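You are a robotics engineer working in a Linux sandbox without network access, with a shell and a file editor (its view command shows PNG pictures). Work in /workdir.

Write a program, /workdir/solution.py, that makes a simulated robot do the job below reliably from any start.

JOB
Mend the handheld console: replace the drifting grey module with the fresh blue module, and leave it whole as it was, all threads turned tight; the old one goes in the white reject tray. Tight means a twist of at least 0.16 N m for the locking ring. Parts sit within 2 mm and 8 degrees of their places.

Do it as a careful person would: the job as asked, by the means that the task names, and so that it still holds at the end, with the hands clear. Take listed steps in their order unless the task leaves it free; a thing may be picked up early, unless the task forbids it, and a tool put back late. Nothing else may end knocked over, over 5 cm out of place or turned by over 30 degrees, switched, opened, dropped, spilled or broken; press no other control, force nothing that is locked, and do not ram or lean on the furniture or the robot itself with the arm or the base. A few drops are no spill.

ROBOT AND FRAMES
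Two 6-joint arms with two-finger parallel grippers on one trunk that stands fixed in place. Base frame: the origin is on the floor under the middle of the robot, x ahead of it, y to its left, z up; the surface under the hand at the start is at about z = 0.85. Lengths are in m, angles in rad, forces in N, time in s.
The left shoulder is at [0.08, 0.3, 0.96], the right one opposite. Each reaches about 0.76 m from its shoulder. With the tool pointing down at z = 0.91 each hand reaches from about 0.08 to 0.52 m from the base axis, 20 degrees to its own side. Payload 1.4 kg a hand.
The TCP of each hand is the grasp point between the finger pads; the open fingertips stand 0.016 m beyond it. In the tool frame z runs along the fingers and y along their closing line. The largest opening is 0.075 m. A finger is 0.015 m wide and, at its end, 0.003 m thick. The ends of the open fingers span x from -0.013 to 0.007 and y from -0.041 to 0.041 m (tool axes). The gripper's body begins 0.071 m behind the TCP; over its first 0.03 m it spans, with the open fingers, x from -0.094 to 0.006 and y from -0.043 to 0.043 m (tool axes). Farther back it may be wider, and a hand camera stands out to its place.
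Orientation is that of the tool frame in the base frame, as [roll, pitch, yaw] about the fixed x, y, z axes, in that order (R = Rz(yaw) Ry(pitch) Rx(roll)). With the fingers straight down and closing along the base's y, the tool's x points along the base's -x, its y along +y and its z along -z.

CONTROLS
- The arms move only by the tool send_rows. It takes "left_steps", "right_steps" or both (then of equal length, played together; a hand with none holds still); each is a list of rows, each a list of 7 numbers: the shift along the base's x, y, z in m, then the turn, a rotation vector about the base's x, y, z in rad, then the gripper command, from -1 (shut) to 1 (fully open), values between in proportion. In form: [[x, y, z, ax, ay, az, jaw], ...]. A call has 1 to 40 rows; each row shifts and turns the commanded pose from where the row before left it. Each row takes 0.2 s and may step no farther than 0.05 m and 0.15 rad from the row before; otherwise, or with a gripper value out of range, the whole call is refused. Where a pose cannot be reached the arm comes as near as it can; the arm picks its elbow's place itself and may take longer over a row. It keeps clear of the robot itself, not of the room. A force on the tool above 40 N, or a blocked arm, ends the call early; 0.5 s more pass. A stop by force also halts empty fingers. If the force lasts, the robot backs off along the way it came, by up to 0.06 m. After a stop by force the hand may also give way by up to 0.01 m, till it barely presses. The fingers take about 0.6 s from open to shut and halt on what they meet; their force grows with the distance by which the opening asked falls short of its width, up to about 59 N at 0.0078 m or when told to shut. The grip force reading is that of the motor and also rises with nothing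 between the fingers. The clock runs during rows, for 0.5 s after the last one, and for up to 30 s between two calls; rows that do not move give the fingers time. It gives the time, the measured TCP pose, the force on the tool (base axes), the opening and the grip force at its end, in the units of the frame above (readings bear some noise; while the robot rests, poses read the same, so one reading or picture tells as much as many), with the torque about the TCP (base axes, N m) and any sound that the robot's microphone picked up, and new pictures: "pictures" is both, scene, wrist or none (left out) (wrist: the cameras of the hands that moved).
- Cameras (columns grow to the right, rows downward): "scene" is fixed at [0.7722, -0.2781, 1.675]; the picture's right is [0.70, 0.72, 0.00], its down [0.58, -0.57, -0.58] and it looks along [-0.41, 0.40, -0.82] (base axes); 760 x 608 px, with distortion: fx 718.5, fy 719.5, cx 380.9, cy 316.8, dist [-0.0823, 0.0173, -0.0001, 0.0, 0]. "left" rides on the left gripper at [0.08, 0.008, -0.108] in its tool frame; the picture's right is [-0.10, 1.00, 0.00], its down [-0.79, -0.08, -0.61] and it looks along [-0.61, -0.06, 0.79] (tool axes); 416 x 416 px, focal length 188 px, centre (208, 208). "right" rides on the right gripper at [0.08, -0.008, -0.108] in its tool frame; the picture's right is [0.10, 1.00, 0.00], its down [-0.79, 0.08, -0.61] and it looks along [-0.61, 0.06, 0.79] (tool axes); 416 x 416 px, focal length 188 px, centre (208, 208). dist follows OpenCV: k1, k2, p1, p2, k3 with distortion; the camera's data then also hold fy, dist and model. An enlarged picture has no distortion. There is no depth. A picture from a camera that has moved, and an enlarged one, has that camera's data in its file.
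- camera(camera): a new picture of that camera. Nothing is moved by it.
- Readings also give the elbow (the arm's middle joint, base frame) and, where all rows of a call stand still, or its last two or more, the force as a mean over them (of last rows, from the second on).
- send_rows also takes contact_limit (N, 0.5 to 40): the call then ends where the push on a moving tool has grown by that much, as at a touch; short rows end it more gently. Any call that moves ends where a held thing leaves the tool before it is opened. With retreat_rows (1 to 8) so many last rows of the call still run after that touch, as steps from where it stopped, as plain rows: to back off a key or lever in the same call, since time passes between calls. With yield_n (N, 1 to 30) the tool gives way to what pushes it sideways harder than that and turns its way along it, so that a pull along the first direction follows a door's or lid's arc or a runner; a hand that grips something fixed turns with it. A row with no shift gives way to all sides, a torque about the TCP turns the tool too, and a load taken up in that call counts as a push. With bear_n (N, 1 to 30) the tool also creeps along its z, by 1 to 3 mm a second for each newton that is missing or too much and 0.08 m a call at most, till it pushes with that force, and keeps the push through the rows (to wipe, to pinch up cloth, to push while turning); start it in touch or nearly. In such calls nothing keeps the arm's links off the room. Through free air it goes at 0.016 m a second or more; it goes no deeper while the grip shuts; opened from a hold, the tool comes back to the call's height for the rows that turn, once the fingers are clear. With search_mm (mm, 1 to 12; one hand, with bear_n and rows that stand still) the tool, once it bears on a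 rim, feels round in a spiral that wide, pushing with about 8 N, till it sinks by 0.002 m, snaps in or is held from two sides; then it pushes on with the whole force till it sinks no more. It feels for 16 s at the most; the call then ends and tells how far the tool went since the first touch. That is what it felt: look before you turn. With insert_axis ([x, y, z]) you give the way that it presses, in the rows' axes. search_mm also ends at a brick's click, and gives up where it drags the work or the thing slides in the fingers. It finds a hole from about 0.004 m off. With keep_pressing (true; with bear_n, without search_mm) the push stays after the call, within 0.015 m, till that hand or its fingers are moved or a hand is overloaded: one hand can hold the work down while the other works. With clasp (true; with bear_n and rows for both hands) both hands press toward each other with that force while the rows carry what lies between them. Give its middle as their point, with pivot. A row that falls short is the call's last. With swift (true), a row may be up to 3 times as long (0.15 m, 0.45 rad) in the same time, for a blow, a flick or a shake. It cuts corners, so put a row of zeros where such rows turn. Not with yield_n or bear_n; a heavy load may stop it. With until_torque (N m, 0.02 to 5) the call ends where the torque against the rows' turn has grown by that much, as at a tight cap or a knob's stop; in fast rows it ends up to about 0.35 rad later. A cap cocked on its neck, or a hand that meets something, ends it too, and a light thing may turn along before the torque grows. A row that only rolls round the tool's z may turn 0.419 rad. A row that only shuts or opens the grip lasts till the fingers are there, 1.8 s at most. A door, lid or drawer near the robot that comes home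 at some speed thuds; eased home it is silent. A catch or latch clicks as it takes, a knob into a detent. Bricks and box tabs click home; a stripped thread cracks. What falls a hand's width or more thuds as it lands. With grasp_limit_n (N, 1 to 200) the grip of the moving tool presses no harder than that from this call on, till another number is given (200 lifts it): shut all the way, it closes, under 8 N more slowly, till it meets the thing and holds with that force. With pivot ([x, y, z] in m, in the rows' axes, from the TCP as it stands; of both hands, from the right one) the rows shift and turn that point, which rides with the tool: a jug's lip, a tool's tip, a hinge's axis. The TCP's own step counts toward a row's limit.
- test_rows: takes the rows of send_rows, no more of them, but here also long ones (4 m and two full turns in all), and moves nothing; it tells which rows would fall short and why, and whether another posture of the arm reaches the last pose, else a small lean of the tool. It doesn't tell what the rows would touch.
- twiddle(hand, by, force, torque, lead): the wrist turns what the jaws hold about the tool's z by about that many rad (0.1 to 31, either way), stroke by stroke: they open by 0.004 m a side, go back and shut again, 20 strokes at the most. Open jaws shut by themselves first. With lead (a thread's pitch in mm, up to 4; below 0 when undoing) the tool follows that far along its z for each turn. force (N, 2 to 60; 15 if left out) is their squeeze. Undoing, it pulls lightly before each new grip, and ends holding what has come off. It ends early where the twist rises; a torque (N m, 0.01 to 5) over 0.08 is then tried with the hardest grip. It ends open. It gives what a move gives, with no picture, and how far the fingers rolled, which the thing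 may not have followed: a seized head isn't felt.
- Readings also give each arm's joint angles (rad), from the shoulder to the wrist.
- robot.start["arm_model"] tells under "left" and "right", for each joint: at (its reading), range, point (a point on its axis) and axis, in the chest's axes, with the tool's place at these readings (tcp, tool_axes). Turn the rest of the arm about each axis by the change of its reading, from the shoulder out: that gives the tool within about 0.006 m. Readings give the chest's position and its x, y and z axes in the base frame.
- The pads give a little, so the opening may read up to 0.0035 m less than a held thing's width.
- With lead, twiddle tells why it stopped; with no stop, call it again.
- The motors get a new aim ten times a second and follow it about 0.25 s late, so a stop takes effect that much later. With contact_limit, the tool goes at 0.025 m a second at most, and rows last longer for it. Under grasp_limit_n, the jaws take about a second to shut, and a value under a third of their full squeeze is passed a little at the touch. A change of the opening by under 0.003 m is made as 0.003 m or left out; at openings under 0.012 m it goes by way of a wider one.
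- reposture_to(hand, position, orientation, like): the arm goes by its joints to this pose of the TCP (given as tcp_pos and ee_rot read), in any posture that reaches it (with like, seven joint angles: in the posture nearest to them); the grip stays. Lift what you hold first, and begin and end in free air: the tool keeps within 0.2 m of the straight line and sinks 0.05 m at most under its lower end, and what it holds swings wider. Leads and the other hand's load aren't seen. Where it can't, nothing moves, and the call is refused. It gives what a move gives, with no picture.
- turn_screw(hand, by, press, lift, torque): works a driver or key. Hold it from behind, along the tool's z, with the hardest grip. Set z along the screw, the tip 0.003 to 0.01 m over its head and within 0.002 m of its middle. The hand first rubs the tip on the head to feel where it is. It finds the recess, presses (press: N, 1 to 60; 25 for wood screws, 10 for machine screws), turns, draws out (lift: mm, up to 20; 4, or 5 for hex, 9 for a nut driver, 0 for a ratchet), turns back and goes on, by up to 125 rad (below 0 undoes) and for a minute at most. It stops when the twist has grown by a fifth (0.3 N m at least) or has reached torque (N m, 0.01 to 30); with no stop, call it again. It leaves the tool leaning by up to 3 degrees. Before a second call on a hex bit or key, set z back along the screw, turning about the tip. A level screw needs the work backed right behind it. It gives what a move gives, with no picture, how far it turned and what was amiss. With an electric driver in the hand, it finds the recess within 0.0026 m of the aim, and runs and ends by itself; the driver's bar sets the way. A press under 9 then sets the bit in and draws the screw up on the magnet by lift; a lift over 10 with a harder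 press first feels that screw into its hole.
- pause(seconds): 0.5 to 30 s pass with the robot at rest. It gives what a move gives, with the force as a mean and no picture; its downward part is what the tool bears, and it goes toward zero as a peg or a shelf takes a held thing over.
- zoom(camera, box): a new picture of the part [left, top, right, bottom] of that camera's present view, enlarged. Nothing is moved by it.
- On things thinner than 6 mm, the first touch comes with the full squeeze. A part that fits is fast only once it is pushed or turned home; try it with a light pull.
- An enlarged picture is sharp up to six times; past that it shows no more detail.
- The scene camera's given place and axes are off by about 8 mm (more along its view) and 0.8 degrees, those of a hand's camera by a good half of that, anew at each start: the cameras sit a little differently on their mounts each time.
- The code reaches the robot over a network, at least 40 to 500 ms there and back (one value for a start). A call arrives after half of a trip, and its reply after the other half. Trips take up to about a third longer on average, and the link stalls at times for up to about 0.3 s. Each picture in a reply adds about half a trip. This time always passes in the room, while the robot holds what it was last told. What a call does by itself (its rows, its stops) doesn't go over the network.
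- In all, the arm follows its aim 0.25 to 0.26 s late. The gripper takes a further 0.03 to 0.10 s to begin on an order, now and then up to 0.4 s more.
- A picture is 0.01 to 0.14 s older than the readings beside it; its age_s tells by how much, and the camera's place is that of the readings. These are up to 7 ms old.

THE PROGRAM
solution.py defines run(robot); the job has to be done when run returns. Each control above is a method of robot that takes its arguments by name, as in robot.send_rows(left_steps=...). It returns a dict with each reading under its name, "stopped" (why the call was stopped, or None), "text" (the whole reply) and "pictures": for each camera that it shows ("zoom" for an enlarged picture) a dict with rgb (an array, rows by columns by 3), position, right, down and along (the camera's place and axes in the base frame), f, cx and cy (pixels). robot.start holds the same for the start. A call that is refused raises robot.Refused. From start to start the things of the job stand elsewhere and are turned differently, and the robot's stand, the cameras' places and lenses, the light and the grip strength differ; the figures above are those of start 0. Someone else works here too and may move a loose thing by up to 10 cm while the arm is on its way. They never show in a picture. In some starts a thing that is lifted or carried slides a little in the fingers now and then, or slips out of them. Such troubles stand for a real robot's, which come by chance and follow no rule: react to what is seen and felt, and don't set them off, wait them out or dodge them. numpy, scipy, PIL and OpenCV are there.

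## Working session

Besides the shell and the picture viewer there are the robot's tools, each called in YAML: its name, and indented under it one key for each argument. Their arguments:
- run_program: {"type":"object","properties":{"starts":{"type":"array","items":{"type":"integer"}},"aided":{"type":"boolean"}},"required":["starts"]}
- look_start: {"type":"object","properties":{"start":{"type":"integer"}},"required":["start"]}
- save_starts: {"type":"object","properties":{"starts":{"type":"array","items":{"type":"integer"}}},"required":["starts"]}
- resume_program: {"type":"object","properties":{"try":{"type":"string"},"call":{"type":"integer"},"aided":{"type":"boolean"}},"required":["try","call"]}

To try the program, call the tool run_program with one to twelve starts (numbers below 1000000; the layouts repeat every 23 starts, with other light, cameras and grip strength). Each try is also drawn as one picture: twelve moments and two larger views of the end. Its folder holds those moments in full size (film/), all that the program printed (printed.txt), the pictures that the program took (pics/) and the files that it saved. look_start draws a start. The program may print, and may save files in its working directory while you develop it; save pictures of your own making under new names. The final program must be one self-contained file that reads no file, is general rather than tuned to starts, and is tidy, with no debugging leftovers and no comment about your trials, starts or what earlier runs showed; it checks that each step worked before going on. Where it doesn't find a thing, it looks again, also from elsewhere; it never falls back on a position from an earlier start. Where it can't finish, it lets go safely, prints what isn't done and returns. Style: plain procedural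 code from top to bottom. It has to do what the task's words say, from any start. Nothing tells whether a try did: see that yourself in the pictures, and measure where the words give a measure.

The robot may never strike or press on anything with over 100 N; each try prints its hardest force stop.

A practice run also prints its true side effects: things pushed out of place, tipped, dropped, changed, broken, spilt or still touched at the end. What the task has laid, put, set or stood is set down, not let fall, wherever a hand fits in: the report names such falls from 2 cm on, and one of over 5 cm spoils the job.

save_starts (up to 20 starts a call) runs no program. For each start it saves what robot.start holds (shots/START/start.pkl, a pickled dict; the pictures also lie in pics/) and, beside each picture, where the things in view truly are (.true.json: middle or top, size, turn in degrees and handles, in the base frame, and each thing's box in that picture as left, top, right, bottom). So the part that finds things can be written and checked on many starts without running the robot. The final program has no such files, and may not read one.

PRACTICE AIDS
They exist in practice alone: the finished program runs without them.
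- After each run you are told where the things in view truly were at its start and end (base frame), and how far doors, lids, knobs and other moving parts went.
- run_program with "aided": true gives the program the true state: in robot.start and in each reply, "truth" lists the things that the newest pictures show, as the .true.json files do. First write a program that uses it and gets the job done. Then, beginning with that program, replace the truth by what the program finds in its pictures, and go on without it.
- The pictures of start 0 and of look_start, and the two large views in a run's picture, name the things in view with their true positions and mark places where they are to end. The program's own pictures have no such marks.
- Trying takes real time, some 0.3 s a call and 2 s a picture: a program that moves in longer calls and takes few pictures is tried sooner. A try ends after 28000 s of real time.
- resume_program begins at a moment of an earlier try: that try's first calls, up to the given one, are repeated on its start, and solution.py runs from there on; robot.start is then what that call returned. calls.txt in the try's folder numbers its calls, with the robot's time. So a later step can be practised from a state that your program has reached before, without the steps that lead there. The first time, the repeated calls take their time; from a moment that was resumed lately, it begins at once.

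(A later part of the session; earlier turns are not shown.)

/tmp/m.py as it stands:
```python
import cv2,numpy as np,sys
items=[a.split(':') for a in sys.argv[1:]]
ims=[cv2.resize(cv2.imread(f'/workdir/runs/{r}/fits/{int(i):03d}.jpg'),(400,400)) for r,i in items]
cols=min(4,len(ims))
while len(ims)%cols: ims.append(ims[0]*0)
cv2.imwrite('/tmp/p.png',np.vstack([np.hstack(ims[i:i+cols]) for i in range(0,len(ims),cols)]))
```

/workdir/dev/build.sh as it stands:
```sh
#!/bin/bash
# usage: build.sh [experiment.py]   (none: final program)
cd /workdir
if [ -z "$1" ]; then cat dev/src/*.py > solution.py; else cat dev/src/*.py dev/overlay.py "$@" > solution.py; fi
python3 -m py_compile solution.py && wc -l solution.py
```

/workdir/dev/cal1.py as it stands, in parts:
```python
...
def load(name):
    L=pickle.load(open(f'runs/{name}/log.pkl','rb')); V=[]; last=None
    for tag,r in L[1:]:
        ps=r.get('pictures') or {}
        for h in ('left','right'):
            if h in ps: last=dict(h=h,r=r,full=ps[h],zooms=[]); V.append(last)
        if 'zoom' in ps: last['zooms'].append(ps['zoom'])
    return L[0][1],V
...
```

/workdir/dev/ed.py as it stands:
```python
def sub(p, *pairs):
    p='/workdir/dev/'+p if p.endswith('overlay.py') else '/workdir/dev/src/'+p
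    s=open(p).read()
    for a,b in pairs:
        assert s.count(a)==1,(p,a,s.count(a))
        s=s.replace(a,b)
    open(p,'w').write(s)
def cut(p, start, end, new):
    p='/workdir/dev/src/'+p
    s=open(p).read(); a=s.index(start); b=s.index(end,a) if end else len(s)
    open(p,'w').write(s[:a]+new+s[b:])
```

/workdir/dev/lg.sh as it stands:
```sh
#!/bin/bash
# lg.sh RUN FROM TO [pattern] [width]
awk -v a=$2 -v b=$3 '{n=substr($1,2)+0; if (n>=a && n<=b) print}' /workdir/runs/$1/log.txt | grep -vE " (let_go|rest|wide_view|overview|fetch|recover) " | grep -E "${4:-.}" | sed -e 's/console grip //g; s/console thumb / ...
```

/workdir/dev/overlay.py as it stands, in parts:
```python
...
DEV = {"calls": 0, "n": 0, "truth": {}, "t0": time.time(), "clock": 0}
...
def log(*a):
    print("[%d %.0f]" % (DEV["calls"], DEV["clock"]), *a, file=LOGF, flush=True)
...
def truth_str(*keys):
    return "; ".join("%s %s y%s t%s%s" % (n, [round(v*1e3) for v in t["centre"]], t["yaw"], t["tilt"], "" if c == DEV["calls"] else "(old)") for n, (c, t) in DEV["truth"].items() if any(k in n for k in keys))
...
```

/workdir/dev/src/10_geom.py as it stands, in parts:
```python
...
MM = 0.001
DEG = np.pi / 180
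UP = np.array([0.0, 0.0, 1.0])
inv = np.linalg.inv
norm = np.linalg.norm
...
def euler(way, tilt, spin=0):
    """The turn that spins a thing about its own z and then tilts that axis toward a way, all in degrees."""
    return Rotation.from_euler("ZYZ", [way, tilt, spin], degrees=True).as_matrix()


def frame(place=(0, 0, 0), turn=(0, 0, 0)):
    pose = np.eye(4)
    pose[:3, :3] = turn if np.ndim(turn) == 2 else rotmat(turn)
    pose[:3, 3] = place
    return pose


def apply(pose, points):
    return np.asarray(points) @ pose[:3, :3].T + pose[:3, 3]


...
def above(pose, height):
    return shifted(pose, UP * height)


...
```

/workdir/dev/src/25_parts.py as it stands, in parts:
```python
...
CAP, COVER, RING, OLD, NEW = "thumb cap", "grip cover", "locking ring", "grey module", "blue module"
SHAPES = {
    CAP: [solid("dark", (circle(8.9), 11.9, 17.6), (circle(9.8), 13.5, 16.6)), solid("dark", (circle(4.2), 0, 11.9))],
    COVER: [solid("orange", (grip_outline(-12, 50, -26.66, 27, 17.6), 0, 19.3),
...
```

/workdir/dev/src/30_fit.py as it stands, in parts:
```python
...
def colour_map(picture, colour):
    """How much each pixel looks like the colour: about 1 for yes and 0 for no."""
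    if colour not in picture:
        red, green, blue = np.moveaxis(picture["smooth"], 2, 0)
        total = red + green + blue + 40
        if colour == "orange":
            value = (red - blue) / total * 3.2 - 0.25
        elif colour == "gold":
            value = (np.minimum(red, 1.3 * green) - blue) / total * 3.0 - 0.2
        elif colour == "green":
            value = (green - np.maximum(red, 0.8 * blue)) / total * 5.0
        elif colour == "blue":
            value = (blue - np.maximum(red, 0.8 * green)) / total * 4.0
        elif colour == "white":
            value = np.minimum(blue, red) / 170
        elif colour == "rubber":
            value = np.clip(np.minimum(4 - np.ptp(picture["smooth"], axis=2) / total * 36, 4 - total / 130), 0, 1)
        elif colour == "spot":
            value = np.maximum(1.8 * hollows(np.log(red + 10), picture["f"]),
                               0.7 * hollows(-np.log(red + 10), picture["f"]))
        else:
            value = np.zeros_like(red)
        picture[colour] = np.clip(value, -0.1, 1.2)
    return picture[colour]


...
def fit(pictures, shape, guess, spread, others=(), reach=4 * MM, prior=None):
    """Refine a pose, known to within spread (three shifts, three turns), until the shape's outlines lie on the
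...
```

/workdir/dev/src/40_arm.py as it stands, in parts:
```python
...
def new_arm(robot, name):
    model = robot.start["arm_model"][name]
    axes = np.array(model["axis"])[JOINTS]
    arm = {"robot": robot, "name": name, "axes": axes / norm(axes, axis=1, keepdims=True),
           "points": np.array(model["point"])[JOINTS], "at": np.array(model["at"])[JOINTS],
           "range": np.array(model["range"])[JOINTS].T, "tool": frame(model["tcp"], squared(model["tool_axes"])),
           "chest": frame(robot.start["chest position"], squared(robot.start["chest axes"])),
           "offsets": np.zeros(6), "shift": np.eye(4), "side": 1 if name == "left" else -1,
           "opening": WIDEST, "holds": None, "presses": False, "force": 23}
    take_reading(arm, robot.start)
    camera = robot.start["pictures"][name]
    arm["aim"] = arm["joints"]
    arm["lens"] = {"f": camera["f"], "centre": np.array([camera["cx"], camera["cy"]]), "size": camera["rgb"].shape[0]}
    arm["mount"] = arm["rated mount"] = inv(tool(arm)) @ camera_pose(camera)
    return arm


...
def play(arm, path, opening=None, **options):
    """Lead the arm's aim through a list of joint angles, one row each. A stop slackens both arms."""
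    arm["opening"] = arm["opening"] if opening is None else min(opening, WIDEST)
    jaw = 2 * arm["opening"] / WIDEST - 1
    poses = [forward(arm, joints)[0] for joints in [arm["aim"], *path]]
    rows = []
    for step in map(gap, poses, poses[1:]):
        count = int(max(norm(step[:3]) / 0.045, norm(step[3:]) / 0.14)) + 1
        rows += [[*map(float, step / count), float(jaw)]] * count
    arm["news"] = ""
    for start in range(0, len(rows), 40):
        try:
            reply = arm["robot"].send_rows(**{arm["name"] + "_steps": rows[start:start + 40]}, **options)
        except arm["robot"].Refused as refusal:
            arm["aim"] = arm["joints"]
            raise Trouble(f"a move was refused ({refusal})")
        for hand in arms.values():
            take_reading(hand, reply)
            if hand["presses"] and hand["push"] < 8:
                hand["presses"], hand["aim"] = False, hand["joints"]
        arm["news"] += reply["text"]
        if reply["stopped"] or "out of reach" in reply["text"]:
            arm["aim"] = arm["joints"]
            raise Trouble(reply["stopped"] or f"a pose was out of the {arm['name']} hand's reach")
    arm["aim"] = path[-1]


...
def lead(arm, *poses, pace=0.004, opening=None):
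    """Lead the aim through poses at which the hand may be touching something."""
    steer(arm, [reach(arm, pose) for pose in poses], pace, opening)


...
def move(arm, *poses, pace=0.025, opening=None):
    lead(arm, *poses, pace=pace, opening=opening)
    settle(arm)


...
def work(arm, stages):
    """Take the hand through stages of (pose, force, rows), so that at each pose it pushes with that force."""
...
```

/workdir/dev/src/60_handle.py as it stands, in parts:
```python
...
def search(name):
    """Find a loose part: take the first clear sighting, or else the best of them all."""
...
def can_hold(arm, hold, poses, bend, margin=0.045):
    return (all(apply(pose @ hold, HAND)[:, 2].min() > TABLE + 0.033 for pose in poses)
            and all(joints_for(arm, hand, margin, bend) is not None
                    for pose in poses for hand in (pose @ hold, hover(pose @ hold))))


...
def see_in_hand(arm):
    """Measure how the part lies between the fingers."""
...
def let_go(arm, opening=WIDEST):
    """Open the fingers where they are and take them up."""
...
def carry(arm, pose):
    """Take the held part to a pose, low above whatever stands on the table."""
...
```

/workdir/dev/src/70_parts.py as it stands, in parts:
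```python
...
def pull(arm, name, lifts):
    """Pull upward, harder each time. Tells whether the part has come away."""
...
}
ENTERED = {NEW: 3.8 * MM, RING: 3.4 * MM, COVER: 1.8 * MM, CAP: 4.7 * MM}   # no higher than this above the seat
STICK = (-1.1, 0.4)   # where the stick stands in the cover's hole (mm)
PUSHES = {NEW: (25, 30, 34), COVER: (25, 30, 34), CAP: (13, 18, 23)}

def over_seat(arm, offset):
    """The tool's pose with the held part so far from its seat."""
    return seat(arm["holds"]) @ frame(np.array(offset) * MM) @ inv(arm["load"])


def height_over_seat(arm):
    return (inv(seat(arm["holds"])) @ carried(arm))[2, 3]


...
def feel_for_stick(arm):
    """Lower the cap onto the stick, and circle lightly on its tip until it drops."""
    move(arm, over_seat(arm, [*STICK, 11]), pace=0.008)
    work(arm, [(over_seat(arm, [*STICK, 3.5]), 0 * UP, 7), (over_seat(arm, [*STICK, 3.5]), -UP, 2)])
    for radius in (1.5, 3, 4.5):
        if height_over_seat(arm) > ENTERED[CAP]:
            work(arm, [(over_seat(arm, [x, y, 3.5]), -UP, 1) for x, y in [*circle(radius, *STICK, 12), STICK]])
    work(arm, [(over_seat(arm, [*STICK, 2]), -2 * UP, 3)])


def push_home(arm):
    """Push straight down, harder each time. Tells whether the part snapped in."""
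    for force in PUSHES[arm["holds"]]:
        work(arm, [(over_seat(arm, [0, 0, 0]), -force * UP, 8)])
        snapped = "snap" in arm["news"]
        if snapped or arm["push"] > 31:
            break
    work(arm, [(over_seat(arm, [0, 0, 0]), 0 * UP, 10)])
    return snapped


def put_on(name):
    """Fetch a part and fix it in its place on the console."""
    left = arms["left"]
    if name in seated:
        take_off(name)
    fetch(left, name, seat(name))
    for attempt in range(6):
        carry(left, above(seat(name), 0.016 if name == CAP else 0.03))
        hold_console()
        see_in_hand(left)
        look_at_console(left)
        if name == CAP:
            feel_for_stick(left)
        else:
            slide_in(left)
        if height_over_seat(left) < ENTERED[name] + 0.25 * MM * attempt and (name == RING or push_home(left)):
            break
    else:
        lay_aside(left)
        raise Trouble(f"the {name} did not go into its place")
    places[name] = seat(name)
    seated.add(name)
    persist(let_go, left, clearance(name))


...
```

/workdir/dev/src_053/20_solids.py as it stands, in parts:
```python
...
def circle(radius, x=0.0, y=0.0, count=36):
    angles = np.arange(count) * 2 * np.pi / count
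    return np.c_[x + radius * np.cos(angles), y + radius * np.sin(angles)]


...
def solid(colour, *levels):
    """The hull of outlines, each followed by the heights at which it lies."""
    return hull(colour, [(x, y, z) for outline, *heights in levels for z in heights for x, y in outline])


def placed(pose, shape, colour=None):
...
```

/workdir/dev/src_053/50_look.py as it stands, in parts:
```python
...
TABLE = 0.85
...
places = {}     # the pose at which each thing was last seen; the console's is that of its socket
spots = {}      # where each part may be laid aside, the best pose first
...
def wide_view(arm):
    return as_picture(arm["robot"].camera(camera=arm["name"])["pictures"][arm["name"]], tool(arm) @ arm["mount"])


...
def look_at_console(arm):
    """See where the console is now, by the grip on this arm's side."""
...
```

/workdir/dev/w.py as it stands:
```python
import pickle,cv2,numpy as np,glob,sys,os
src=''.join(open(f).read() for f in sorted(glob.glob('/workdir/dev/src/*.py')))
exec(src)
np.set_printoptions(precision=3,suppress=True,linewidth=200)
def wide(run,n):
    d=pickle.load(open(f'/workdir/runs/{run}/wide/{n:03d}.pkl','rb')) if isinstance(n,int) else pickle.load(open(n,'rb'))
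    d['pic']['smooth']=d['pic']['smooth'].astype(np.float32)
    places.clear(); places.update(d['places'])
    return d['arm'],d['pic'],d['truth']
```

```bash
cd /workdir; dev/lg.sh 058_start4 114 135 "#|look_at" 130 | head -12; dev/lg.sh 058_start42 262 303 "see_in|look_at|feel" 200 | sed -E 's/l pads.*part//' | head -20; python3 /tmp/m.py $(dev/lg.sh 058_start4 114 126 "#" 150 | sed -E 's/.*#([0-9]+).*/058_start4:\1/' | head -4) $(dev/lg.sh 058_start42 280 303 "#" 150 | sed -E 's/.*#([0-9]+).*/058_start42:\1/' | tail -4)
```

```text
[114 226] fit#35 shape2 q=1.00 (507.7 428.6 869.1 | -1.9 1.2 -1.8) d(-1.0 -0.8 -1.9 | -1.6 0.8 0.3)
[116 231] fit#36 shape2 q=0.82 (473.8 210.1 895.4 | 0.4 0.2 -0.2) d(0.0 0.1 -0.0 | 0.2 0.1 -0.1)
[117 231] fit#37 shape6 q=1.00 (473.3 209.0 863.1 | 0.1 -0.1 -0.2) d(-0.2 1.3 -0.5 | 0.1 -0.1 0.3)
[117 231] look_at_console (473.3 209.0 863.1 | 0.0 0.0 -0.2) cover [469, 210, 874] y-90.0 t0; cap [485, 211, 902] y-79.0 t0; conso
[125 248] fit#38 shape2 q=0.85 (474.9 208.8 898.7 | -0.5 -0.6 -0.2) d(-0.0 -0.1 -0.0 | -0.5 0.2 0.2)
[126 248] fit#39 shape6 q=1.00 (472.8 207.7 863.0 | 0.1 -0.1 -0.4) d(-0.5 -1.3 -0.1 | 0.1 -0.1 -0.2)
[126 248] look_at_console (472.8 207.7 863.0 | 0.0 0.0 -0.4) cover [469, 210, 874] y-90.0 t0; cap [487, 211, 906] y-79.0 t1; conso
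[134 265] fit#40 shape2 q=0.81 (475.5 207.9 896.1 | 0.5 -0.1 -0.5) d(-0.2 0.1 0.1 | 0.3 0.5 0.0)
[135 265] fit#41 shape6 q=1.00 (473.0 207.4 863.1 | 0.1 -0.1 -0.5) d(0.2 -0.3 0.1 | 0.1 -0.1 -0.2)
[135 265] look_at_console (473.0 207.4 863.1 | 0.0 0.0 -0.5) cover [469, 210, 874] y-90.0 t0; cap [487, 210, 903] y-79.0 t1; conso
[264 567] feel_for_stick h 11.4 rel (0.0 0.7 11.4 | -0.2 -1.0 -0.1)
[266 569] see_in_hand True  (483.7 167.1 897.9 | -0.2 -0.5 2.2) hold (4.0 0.2 15.0 | 0.6 -7.1 0.3) | cap [482, 156, 902] y148.0 t7; used thumb cap [828, -10
[267 569] look_at_console (483.1 168.4 863.5 | 0.0 0.0 2.4) cover [464, 158, 874] y-88.0 t0; cap [482, 156, 902] y148.0 t7; console [467, 66, 873] y-88.0 t0
[273 588] feel_for_stick h 6.1 rel (-3.8 0.1 6.1 | 0.2 0.3 -0.1)
[275 589] see_in_hand True  (484.5 167.2 893.3 | 0.2 7.6 2.2) hold (0.5 0.3 17.3 | 0.1 -15.1 0.4) | cap [482, 156, 900] y148.0 t7; used thumb cap [828, -10,
[276 589] look_at_console (483.1 168.6 863.4 | 0.0 0.0 2.3) cover [465, 158, 874] y-88.0 t0; cap [482, 156, 900] y148.0 t7; console [467, 67, 873] y-88.0 t0
[282 610] feel_for_stick h 9.6 rel (-0.1 0.6 9.6 | 0.1 -0.4 0.0)
[284 612] see_in_hand True  (484.8 169.4 895.5 | -0.4 -0.5 2.4) hold (0.3 0.2 17.5 | 0.6 -15.1 0.4) | cap [481, 158, 903] y148.0 t1; used thumb cap [828, -
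[285 612] look_at_console (483.8 169.3 863.2 | 0.0 0.0 2.5) cover [465, 158, 874] y-88.0 t0; cap [481, 158, 903] y148.0 t1; console [467, 67, 873] y-88.0 t0
[291 630] feel_for_stick h 9.6 rel (0.1 0.4 9.6 | -0.1 -0.6 0.0)
[293 632] see_in_hand True  (484.2 170.3 897.8 | -0.1 0.1 2.6) hold (0.3 0.2 17.5 | 0.7 -15.5 0.4) | cap [480, 159, 905] y148.0 t1; used thumb cap [828, -10
[294 632] look_at_console (484.0 169.3 863.2 | 0.0 0.0 2.4) cover [465, 158, 874] y-88.0 t0; cap [480, 159, 905] y148.0 t1; console [467, 67, 873] y-88.0 t0
[300 651] feel_for_stick h 9.3 rel (-1.0 0.5 9.3 | 0.1 -0.6 0.0)
[302 652] see_in_hand True  (484.2 170.1 895.3 | 0.0 0.1 2.6) hold (0.3 0.2 17.4 | 0.8 -15.8 0.3) | cap [480, 159, 903] y148.0 t1; used thumb cap [828, -10,
[303 652] look_at_console (484.1 169.0 863.2 | 0.0 0.0 2.4) cover [465, 158, 874] y-88.0 t0; cap [480, 159, 902] y148.0 t1; console [468, 67, 873] y-88.0 t0
```

View /tmp/p.png

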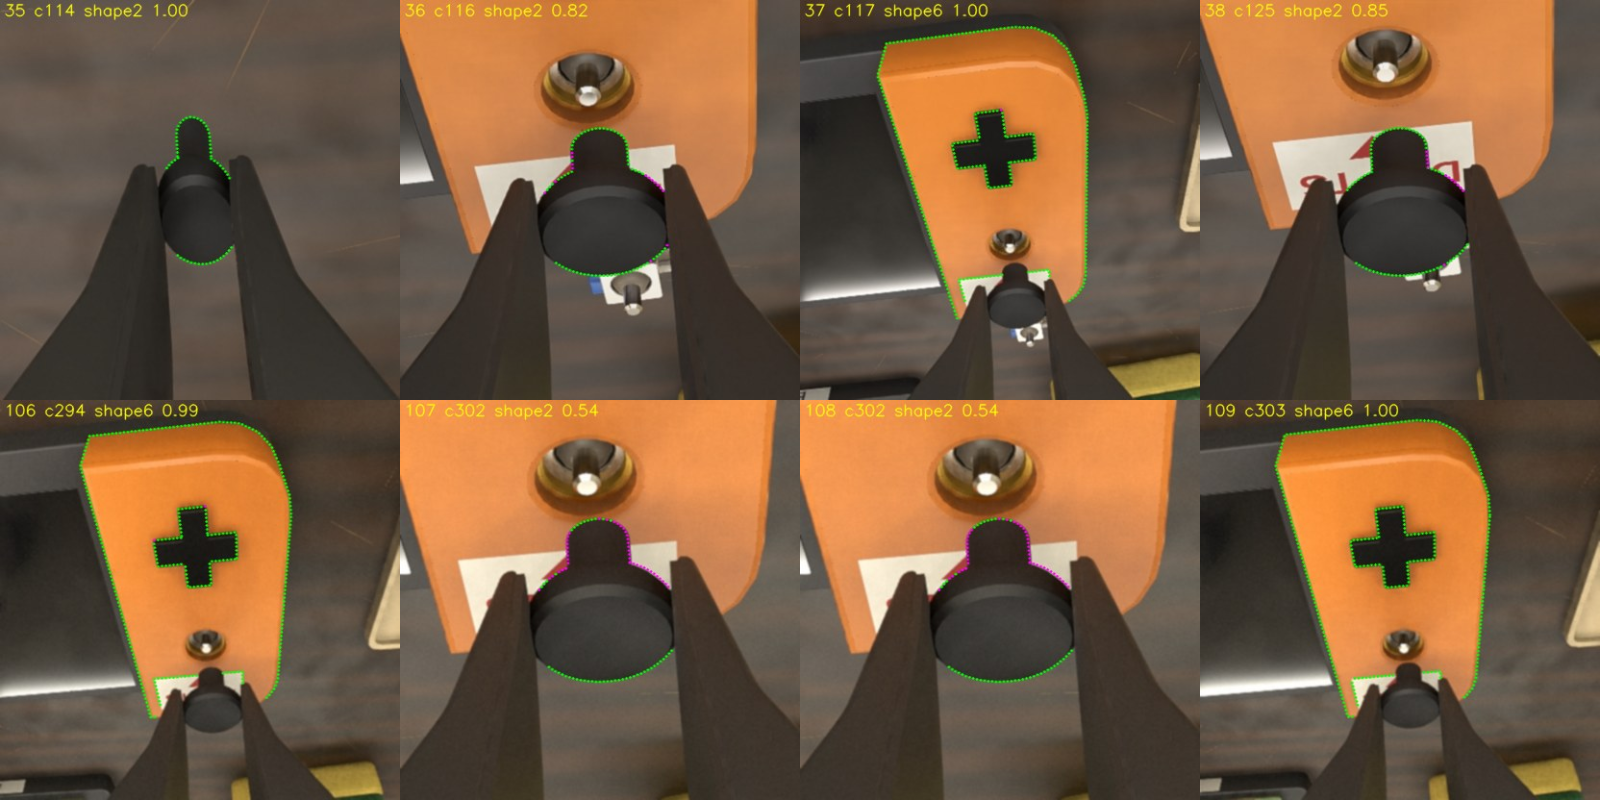

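```bash
cd /workdir; python3 - <<'E'
import pickle,glob
seen=set()
for f in glob.glob('runs/058_start4/wide/*.pkl')[:30]:
    for t in pickle.load(open(f,'rb'))['truth'] or []:
        if 'console thumb' in t['name'] and t['tilt'] not in seen: seen.add(t['tilt']); print(t)
E
ls runs/055_start42/fits/*.pkl | wc -l; ls -d runs/*/fits/001.pkl | cut -d/ -f2 | tr '\n' ' '
```

```text
{'name': 'console thumb cap', 'centre': [0.482, 0.262, 0.887], 'size': [0.02, 0.02, 0.018], 'yaw': -79.0, 'tilt': 0, 'foot_top_z': [0.878, 0.896]}
{'name': 'console thumb cap', 'centre': [0.517, 0.421, 0.858], 'size': [0.02, 0.02, 0.018], 'yaw': -100.0, 'tilt': 64, 'foot_top_z': [0.842, 0.873]}
16
019_start0 019_start4 020_start0 023_start0 024_start0 025_start0 034_start0 050_start0 050_start1 050_start13 050_start9 051_start0 051_start1 051_start13 051_start9 052_start1 052_start13 052_start9 053_start1 053_start13 053_start3 053_start6 055_start42 056_start0 056_start4 056_start42 056_start7 057_start0 057_start4 057_start42 057_start7 058_start0 058_start4 058_start42 058_start7 
```

```bash
cd /workdir; cat > /tmp/e.py <<'E'
import sys; sys.path.insert(0,'/workdir/dev')
from ed import *
sub('30_fit.py',
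("""            value = np.clip(np.minimum(4 - np.ptp(picture["smooth"], axis=2) / total * 36, 4 - total / 130), 0, 1)
""","""            value = np.clip(np.minimum(2 - (np.maximum(green, blue) - red) / total * 20, 4 - total / 130), 0, 1)
"""))
E
python3 /tmp/e.py; cat > /tmp/c3.py <<'E'
exec(open('/workdir/dev/w.py').read())
import re
old=[solid("dark", (circle(9.8), 13.7, 17.1), (circle(8.95), 17.5)), solid("dark", (circle(4.4), 0, 13.7))]
def sc(k,rs=4.2): return [solid("dark", (circle(8.9*k), 11.9*k, 17.6*k), (circle(9.8*k), 13.5*k, 16.6*k)), solid("dark", (circle(rs*k), 0, 11.9*k))]
models={'old':old,'new':sc(1),'1.02':sc(1.02),'1.02b':sc(1.02,4.35),'1.035':sc(1.035,4.3)}
res={k:[] for k in models}; hov={k:[] for k in models}
for d in sorted(glob.glob('runs/05[3578]_start*')):
    L=open(d+'/log.txt').read().split('\n'); c=0
    for i,l in enumerate(L):
        if 'see_in_hand True' in l and ' w 18.' in l and 'thumb cap' in l and c<4:
            nxt=next((m for m in L[i:i+5] if 'look_at_console' in m),None)
            if not nxt or 'TROUBLE' in nxt: continue
            n=int(re.search(r'#(\d+)',L[i-1]).group(1)); con=np.array(re.search(r'look_at_console \((\S+) (\S+) (\S+)',nxt).groups(),float)
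            cap=re.search(r'console thumb cap \[(.*?)\] y\S+ t(\d+)',nxt); cov=re.search(r'grip cover \[(.*?)\] y(\S+)',nxt)
            if not cap or not cov or int(cap.group(2))>2: continue
            true=np.array(eval(cap.group(1)))-np.array(eval(cov.group(1)))-[12,0,-10]-[0,0,9]
            f=pickle.load(open(f'{d}/fits/{n:03d}.pkl','rb')); p=f['pic']; p['smooth']=p['smooth'].astype(np.float32); c+=1
            for k,sh in models.items():
                T=f['T']
                for _ in range(2): T,q,_=fit([p],sh,T,[0.002]*3+[0.05]*3,f['others'],reach=2*MM)
                res[k].append([*(apply(T,[0,0,0.009])*1e3-[0,0,9]-con-true),q,Rotation.from_matrix(T[:3,:3]).as_euler('xyz',degrees=True)[1]])
        m=re.search(r'\] locate thumb cap True .*cap \[.*?, (\d+)\] y\S+ t(\d+)',l)
        if m and int(m.group(1))<861:
            n=next(int(re.search(r'#(\d+)',x).group(1)) for x in L[i::-1] if 'rec#' in x)
            f=pickle.load(open(f'{d}/fits/{n:03d}.pkl','rb')); p=f['pic']; p['smooth']=p['smooth'].astype(np.float32)
            for k,sh in models.items():
                T=f['T']
                for _ in range(2): T,q,_=fit([p],sh,T,[0.005,0.005,0.002,0.02,0.02,0.1],f['others'],reach=2*MM)
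                hov[k].append([min(s['points'][:,2].min() for s in placed(T,sh))*1e3-850,q,int(m.group(2))>0])
for k in models:
    r=np.array(res[k]); h=np.array(hov[k]); up=h[:,2]==0
    print(k,len(r),r.mean(0),r.std(0),'| up',up.sum(),h[up,:2].mean(0),h[up,:2].std(0),'side',(~up).sum(),h[~up,:2].mean(0),h[~up,:2].std(0))
E
python3 /tmp/c3.py
```

```text
old 17 [-1.595 -0.276  1.441  0.978 -2.903] [0.858 1.044 0.598 0.05  1.62 ] | up 37 [1.506 0.905] [1.96  0.103] side 18 [1.886 0.836] [1.913 0.111]
new 17 [-3.038 -0.209  2.88   0.979 -0.284] [0.958 1.132 0.705 0.046 1.927] | up 37 [2.451 0.924] [2.16  0.098] side 18 [2.191 0.812] [2.068 0.12 ]
1.02 17 [-0.835 -0.308  0.766  0.982 -0.308] [1.032 0.994 0.749 0.042 2.085] | up 37 [0.236 0.932] [1.48  0.098] side 18 [-0.338  0.818] [1.83  0.117]
1.02b 17 [-0.242 -0.329  0.317  0.981 -0.91 ] [0.996 0.963 0.721 0.047 1.981] | up 37 [0.005 0.946] [1.398 0.096] side 18 [-0.649  0.864] [1.739 0.136]
1.035 17 [ 0.767 -0.371 -0.768  0.964 -0.322] [1.258 0.901 0.937 0.064 2.393] | up 37 [-1.476  0.945] [1.325 0.09 ] side 18 [-0.812  0.807] [2.162 0.142]
```

```bash
cd /workdir; awk '($1>=42 && $1<=45) || ($1>=133 && $1<=137)' runs/058_start7/forces.txt | cut -c1-130; echo; awk '($1>=41 && $1<=45) || ($1>=121 && $1<=125)' runs/058_start0/forces.txt | cut -c1-130; python3 - <<'E'
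import glob,re
for d in sorted(glob.glob('/workdir/runs/054_start*')+glob.glob('/workdir/runs/04[89]_start*')):
    L=open(d+'/log.txt').read().split('\n'); F={int(l.split()[0]):l for l in open(d+'/forces.txt')}
    a=[int(l[1:].split()[0]) for l in L if '] take_hold' in l][:2]; b=[int(l[1:].split()[0]) for l in L if '] pull' in l][:2]
    print(d[14:],[[re.search(r'l F\[.*?, .*?, (.*?)\]',F[c]).group(1) for c in range(i+1,j+1)] for i,j in zip(a,b)])
E
```

```text
42 106.3 l 2 l F[4.1, -1.8, 1.8] T[0.07, 0.03, 0.0] w18.7 g16 r F[-2.3, -0.5, 20.3] T[-0.05, 0.05, 0.01] w0.0 g42
43 108.8 l 8 l F[-7.3, 3.4, -4.0] T[-0.01, -0.05, 0.02] w18.7 g16 r F[-0.8, -0.9, 20.9] T[0.0, 0.02, 0.03] w0.0 g42
44 113.5 l 18 l F[3.6, -0.5, -0.7] T[-0.05, 0.05, -0.05] w18.7 g16 r F[-1.2, -0.7, 20.5] T[-0.1, 0.07, 0.04] w0.0 g43
133 322.7 l 7 l F[-6.5, 2.5, -2.2] T[-0.08, -0.07, 0.01] w42.1 g0 r F[0.8, -0.8, 22.8] T[-0.04, 0.08, 0.02] w0.0 g42
134 325.2 l 2 l F[-1.8, 0.1, 1.1] T[0.01, -0.01, 0.02] w19.1 g16 r F[0.8, -0.6, 22.1] T[0.0, 0.1, 0.03] w0.0 g42
135 327.7 l 8 l F[-7.5, 3.3, -12.6] T[0.03, -0.01, 0.0] w19.1 g17 r F[-0.9, -0.1, 21.9] T[-0.06, -0.01, 0.03] w0.0 g42
136 329.8 l 3 l F[2.1, -1.1, -10.9] T[0.02, 0.01, 0.08] w18.7 g16 r F[0.3, 0.3, 22.4] T[-0.06, 0.09, 0.02] w0.0 g42
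137 332.1 l 3 l F[0.9, -0.3, 0.1] T[0.03, 0.0, 0.0] w0.0 g42 r F[1.1, -0.1, 0.8] T[0.09, -0.01, 0.0] w0.0 g42

41 89.9 l 7 l F[-0.8, 0.2, 0.1] T[-0.03, -0.04, -0.02] w38.1 g0 r F[-0.5, -0.3, 23.0] T[0.09, -0.02, 0.03] w0.0 g42
42 92.2 l 2 l F[0.1, 0.6, -0.2] T[0.01, 0.06, 0.0] w18.9 g17 r F[-0.9, -0.4, 23.1] T[0.09, -0.05, 0.01] w0.0 g42
43 94.5 l 8 l F[-0.9, 1.7, -2.4] T[0.0, -0.06, 0.01] w18.9 g16 r F[-0.9, -0.6, 22.8] T[0.08, -0.02, 0.02] w0.0 g43
44 99.0 l 19 l F[5.1, 0.2, -0.3] T[0.06, 0.04, 0.05] w18.9 g16 r F[-1.1, 0.0, 22.2] T[0.04, -0.02, 0.0] w0.0 g42
121 246.6 l 2 l F[1.3, -0.2, -0.5] T[-0.02, -0.02, -0.04] w18.9 g16 r F[-1.0, -1.6, 21.9] T[0.11, -0.05, 0.05] w0.0 g42
122 248.8 l 8 l F[-8.1, 4.8, -14.1] T[-0.12, -0.09, 0.04] w18.9 g16 r F[-1.6, -1.3, 21.7] T[0.1, -0.04, 0.04] w0.0 g43
123 250.8 l 4 l F[-4.0, 0.9, -14.6] T[-0.03, -0.11, 0.05] w18.9 g17 r F[-2.0, -1.2, 22.5] T[0.09, -0.06, 0.04] w0.0 g43
124 252.3 l 4 l F[-5.1, 1.3, -16.3] T[-0.02, -0.03, 0.11] w18.9 g17 r F[-2.0, -2.7, 24.3] T[0.13, -0.06, -0.05] w0.0 g43
125 253.9 l 4 l F[-1.5, 0.9, 0.8] T[0.02, -0.01, -0.03] w18.9 g17 r F[0.8, 0.7, 1.3] T[0.05, -0.02, -0.08] w0.0 g0
048_start29 [['-0.6'], ['-2.1']]
048_start30 [['-2.4'], ['-2.8']]
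048_start31 [['-3.1'], ['-2.3']]
048_start32 [['-2.3'], ['-2.6']]
048_start33 [['-1.6'], ['-1.6']]
048_start34 [['-1.8'], ['-2.5']]
048_start35 [['-2.7'], ['-3.1']]
048_start36 [['1.8'], ['-4.4']]
048_start37 [['-1.9'], ['-3.0']]
048_start38 [['-2.6'], ['-0.4']]
048_start39 [['-1.4'], ['-2.2']]
048_start40 [['-1.2'], ['-1.3']]
049_start0 [['-2.1'], ['-3.2']]
049_start1 [['-2.2'], ['-2.0']]
049_start13 [['-1.3'], ['-2.7']]
049_start3 [['-2.8'], ['-2.4']]
049_start5 [['-1.8'], ['-2.0']]
049_start9 [['-1.7'], ['-2.8']]
054_start41 [['-2.1'], ['-2.4']]
054_start42 [['-1.4'], ['-1.2']]
054_start46 [['-1.9'], ['-2.8']]
054_start47 [['-2.3'], ['-1.6']]
054_start48 [['0.9'], ['-1.8']]
054_start49 [['-2.4'], ['-2.0']]
054_start50 [['-1.4'], ['-2.3']]
054_start51 [['-1.7'], ['-2.0']]
054_start52 [['-0.4'], ['-1.8']]
054_start53 [['-1.3'], ['-1.5']]
054_start54 [['-1.8'], ['-2.2']]
054_start55 [['-2.2'], ['-1.8']]
```

```bash
cd /workdir; cat > /tmp/e.py <<'E'
import sys; sys.path.insert(0,'/workdir/dev')
from ed import *
sub('25_parts.py',
("""(circle(8.9), 11.9, 17.6), (circle(9.8), 13.5, 16.6)), solid("dark", (circle(4.2), 0, 11.9))],""",
 """(circle(9.1), 12.1, 18), (circle(10), 13.8, 16.9)), solid("dark", (circle(4.45), 0, 12.1))],"""))
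sub('40_arm.py',("""    arm["news"] = ""
    for start""","""    for start"""),
("""        arm["news"] += reply["text"]
""","""        arm["snapped"] |= "snap" in reply["text"]
"""),
(""""presses": False, "force": 23}""",""""presses": False, "force": 23, "snapped": False}"""))
sub('70_parts.py',
("CAP: 4.7 * MM}","CAP: 3.8 * MM}"),
("STICK = (-1.1, 0.4)   # where the stick stands in the cover's hole (mm)\n",""),
("""    move(arm, over_seat(arm, [*STICK, 11]), pace=0.008)
    work(arm, [(over_seat(arm, [*STICK, 3.5]), 0 * UP, 7), (over_seat(arm, [*STICK, 3.5]), -UP, 2)])
""","""    move(arm, over_seat(arm, 10 * UP), pace=0.008)
    work(arm, [(over_seat(arm, 2.4 * UP), 0 * UP, 7), (over_seat(arm, 2.4 * UP), -UP, 2)])
"""),
("""[x, y, 3.5]), -UP, 1) for x, y in [*circle(radius, *STICK, 12), STICK]])
    work(arm, [(over_seat(arm, [*STICK, 2]), -2 * UP, 3)])
""","""[x, y, 2.4]), -UP, 1) for x, y in [*circle(radius, count=12), (0, 0)]])
    work(arm, [(over_seat(arm, UP), -2 * UP, 3)])
"""),
("""        snapped = "snap" in arm["news"]
        if snapped or arm["push"] > 31:
            break
    work(arm, [(over_seat(arm, [0, 0, 0]), 0 * UP, 10)])
    return snapped
""","""        if arm["snapped"] or arm["push"] > 31:
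            break
    work(arm, [(over_seat(arm, [0, 0, 0]), 0 * UP, 10)])
    return arm["snapped"] or not pull(arm, arm["holds"], [0.03])
"""),
("Tells whether the part snapped in.","Tells whether the part snapped in, or else withstands a light pull."),
("""        look_at_console(left)
        if name == CAP:
""","""        look_at_console(left)
        left["snapped"] = False
        if name == CAP:
"""),
("""        if height_over_seat(left) < ENTERED[name] + 0.25 * MM * attempt and (name == RING or push_home(left)):
""","""        entered = left["snapped"] or height_over_seat(left) < ENTERED[name] + 0.25 * MM * attempt
        if entered and (name == RING or push_home(left)):
"""))
E
python3 /tmp/e.py; grep -n "snap\|click" runs/054_start4[169]/log.txt | cut -c1-120; grep -h ">>" runs/04[2-9]_*/log.txt runs/054_*/log.txt | sed 's/.*>> //' | cut -c1-60 | sort | uniq -c | sort -rn | head
```

```text
runs/054_start41/log.txt:235:[186 426]    >> None heard: snap
runs/054_start41/log.txt:355:[307 648]    >> None heard: snap
runs/054_start41/log.txt:377:[324 682]    >> None heard: snap
runs/054_start46/log.txt:233:[186 427]    >> None heard: snap
runs/054_start46/log.txt:350:[304 644]    >> None heard: snap
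runs/054_start46/log.txt:372:[322 684]    >> None heard: snap
runs/054_start49/log.txt:239:[194 371]    >> None heard: snap
runs/054_start49/log.txt:357:[313 551]    >> None heard: snap
runs/054_start49/log.txt:379:[330 580]    >> None heard: snap
    170 None heard: pop
    141 None heard: snap
     18 None right hand out of reach, approached as far as the arm c
     11 stopped in row 8 (right hand): the arm was blocked (hand on 
      2 None heard: thud
      1 stopped in row 14 (right hand): the held thing left the tool
      1 stopped in row 14 (right hand): the force on the tool passed
      1 stopped in row 10 (left hand): the arm was blocked; the comm
      1 None left hand out of reach, approached as far as the arm ca
```

```bash
cd /workdir; cat > dev/z3.py <<'E'
import random, warnings
warnings.simplefilter("ignore")
TRIES = 6
_lay_aside = lay_aside
def lay_aside(left):
    if left["holds"] != CAP or DEV.get("toppled"): return _lay_aside(left)
    DEV["toppled"] = True
    RNG = random.Random(int(places["console"][0, 3] * 1e7))
    home = spots[CAP][0]
    for _ in range(500):
        a, r = RNG.uniform(0, 360), RNG.uniform(0.0, 0.04)
        xy = home[:2, 3] + r * np.array([np.cos(a * DEG), np.sin(a * DEG)])
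        way = RNG.uniform(0, 360)
        pose = frame([*xy, TABLE + 0.003], euler(way, 28, -way))
        if min(norm(s[:2, 3] - xy) for s in spots[CAP]) < 0.008 and can_hold(left, inv(left["load"]), [pose], 0.6): break
    carry(left, above(pose, 0.012)); see_in_hand(left); lead(left, pose @ inv(left["load"]))
    let_go(left); wide_view(left)
    places[CAP] = home
    log("TOPPLED", truth_str("console thumb cap"))
DEV["keep"] = True
E
dev/build.sh dev/z3.py
```

```text
1768 solution.py
```

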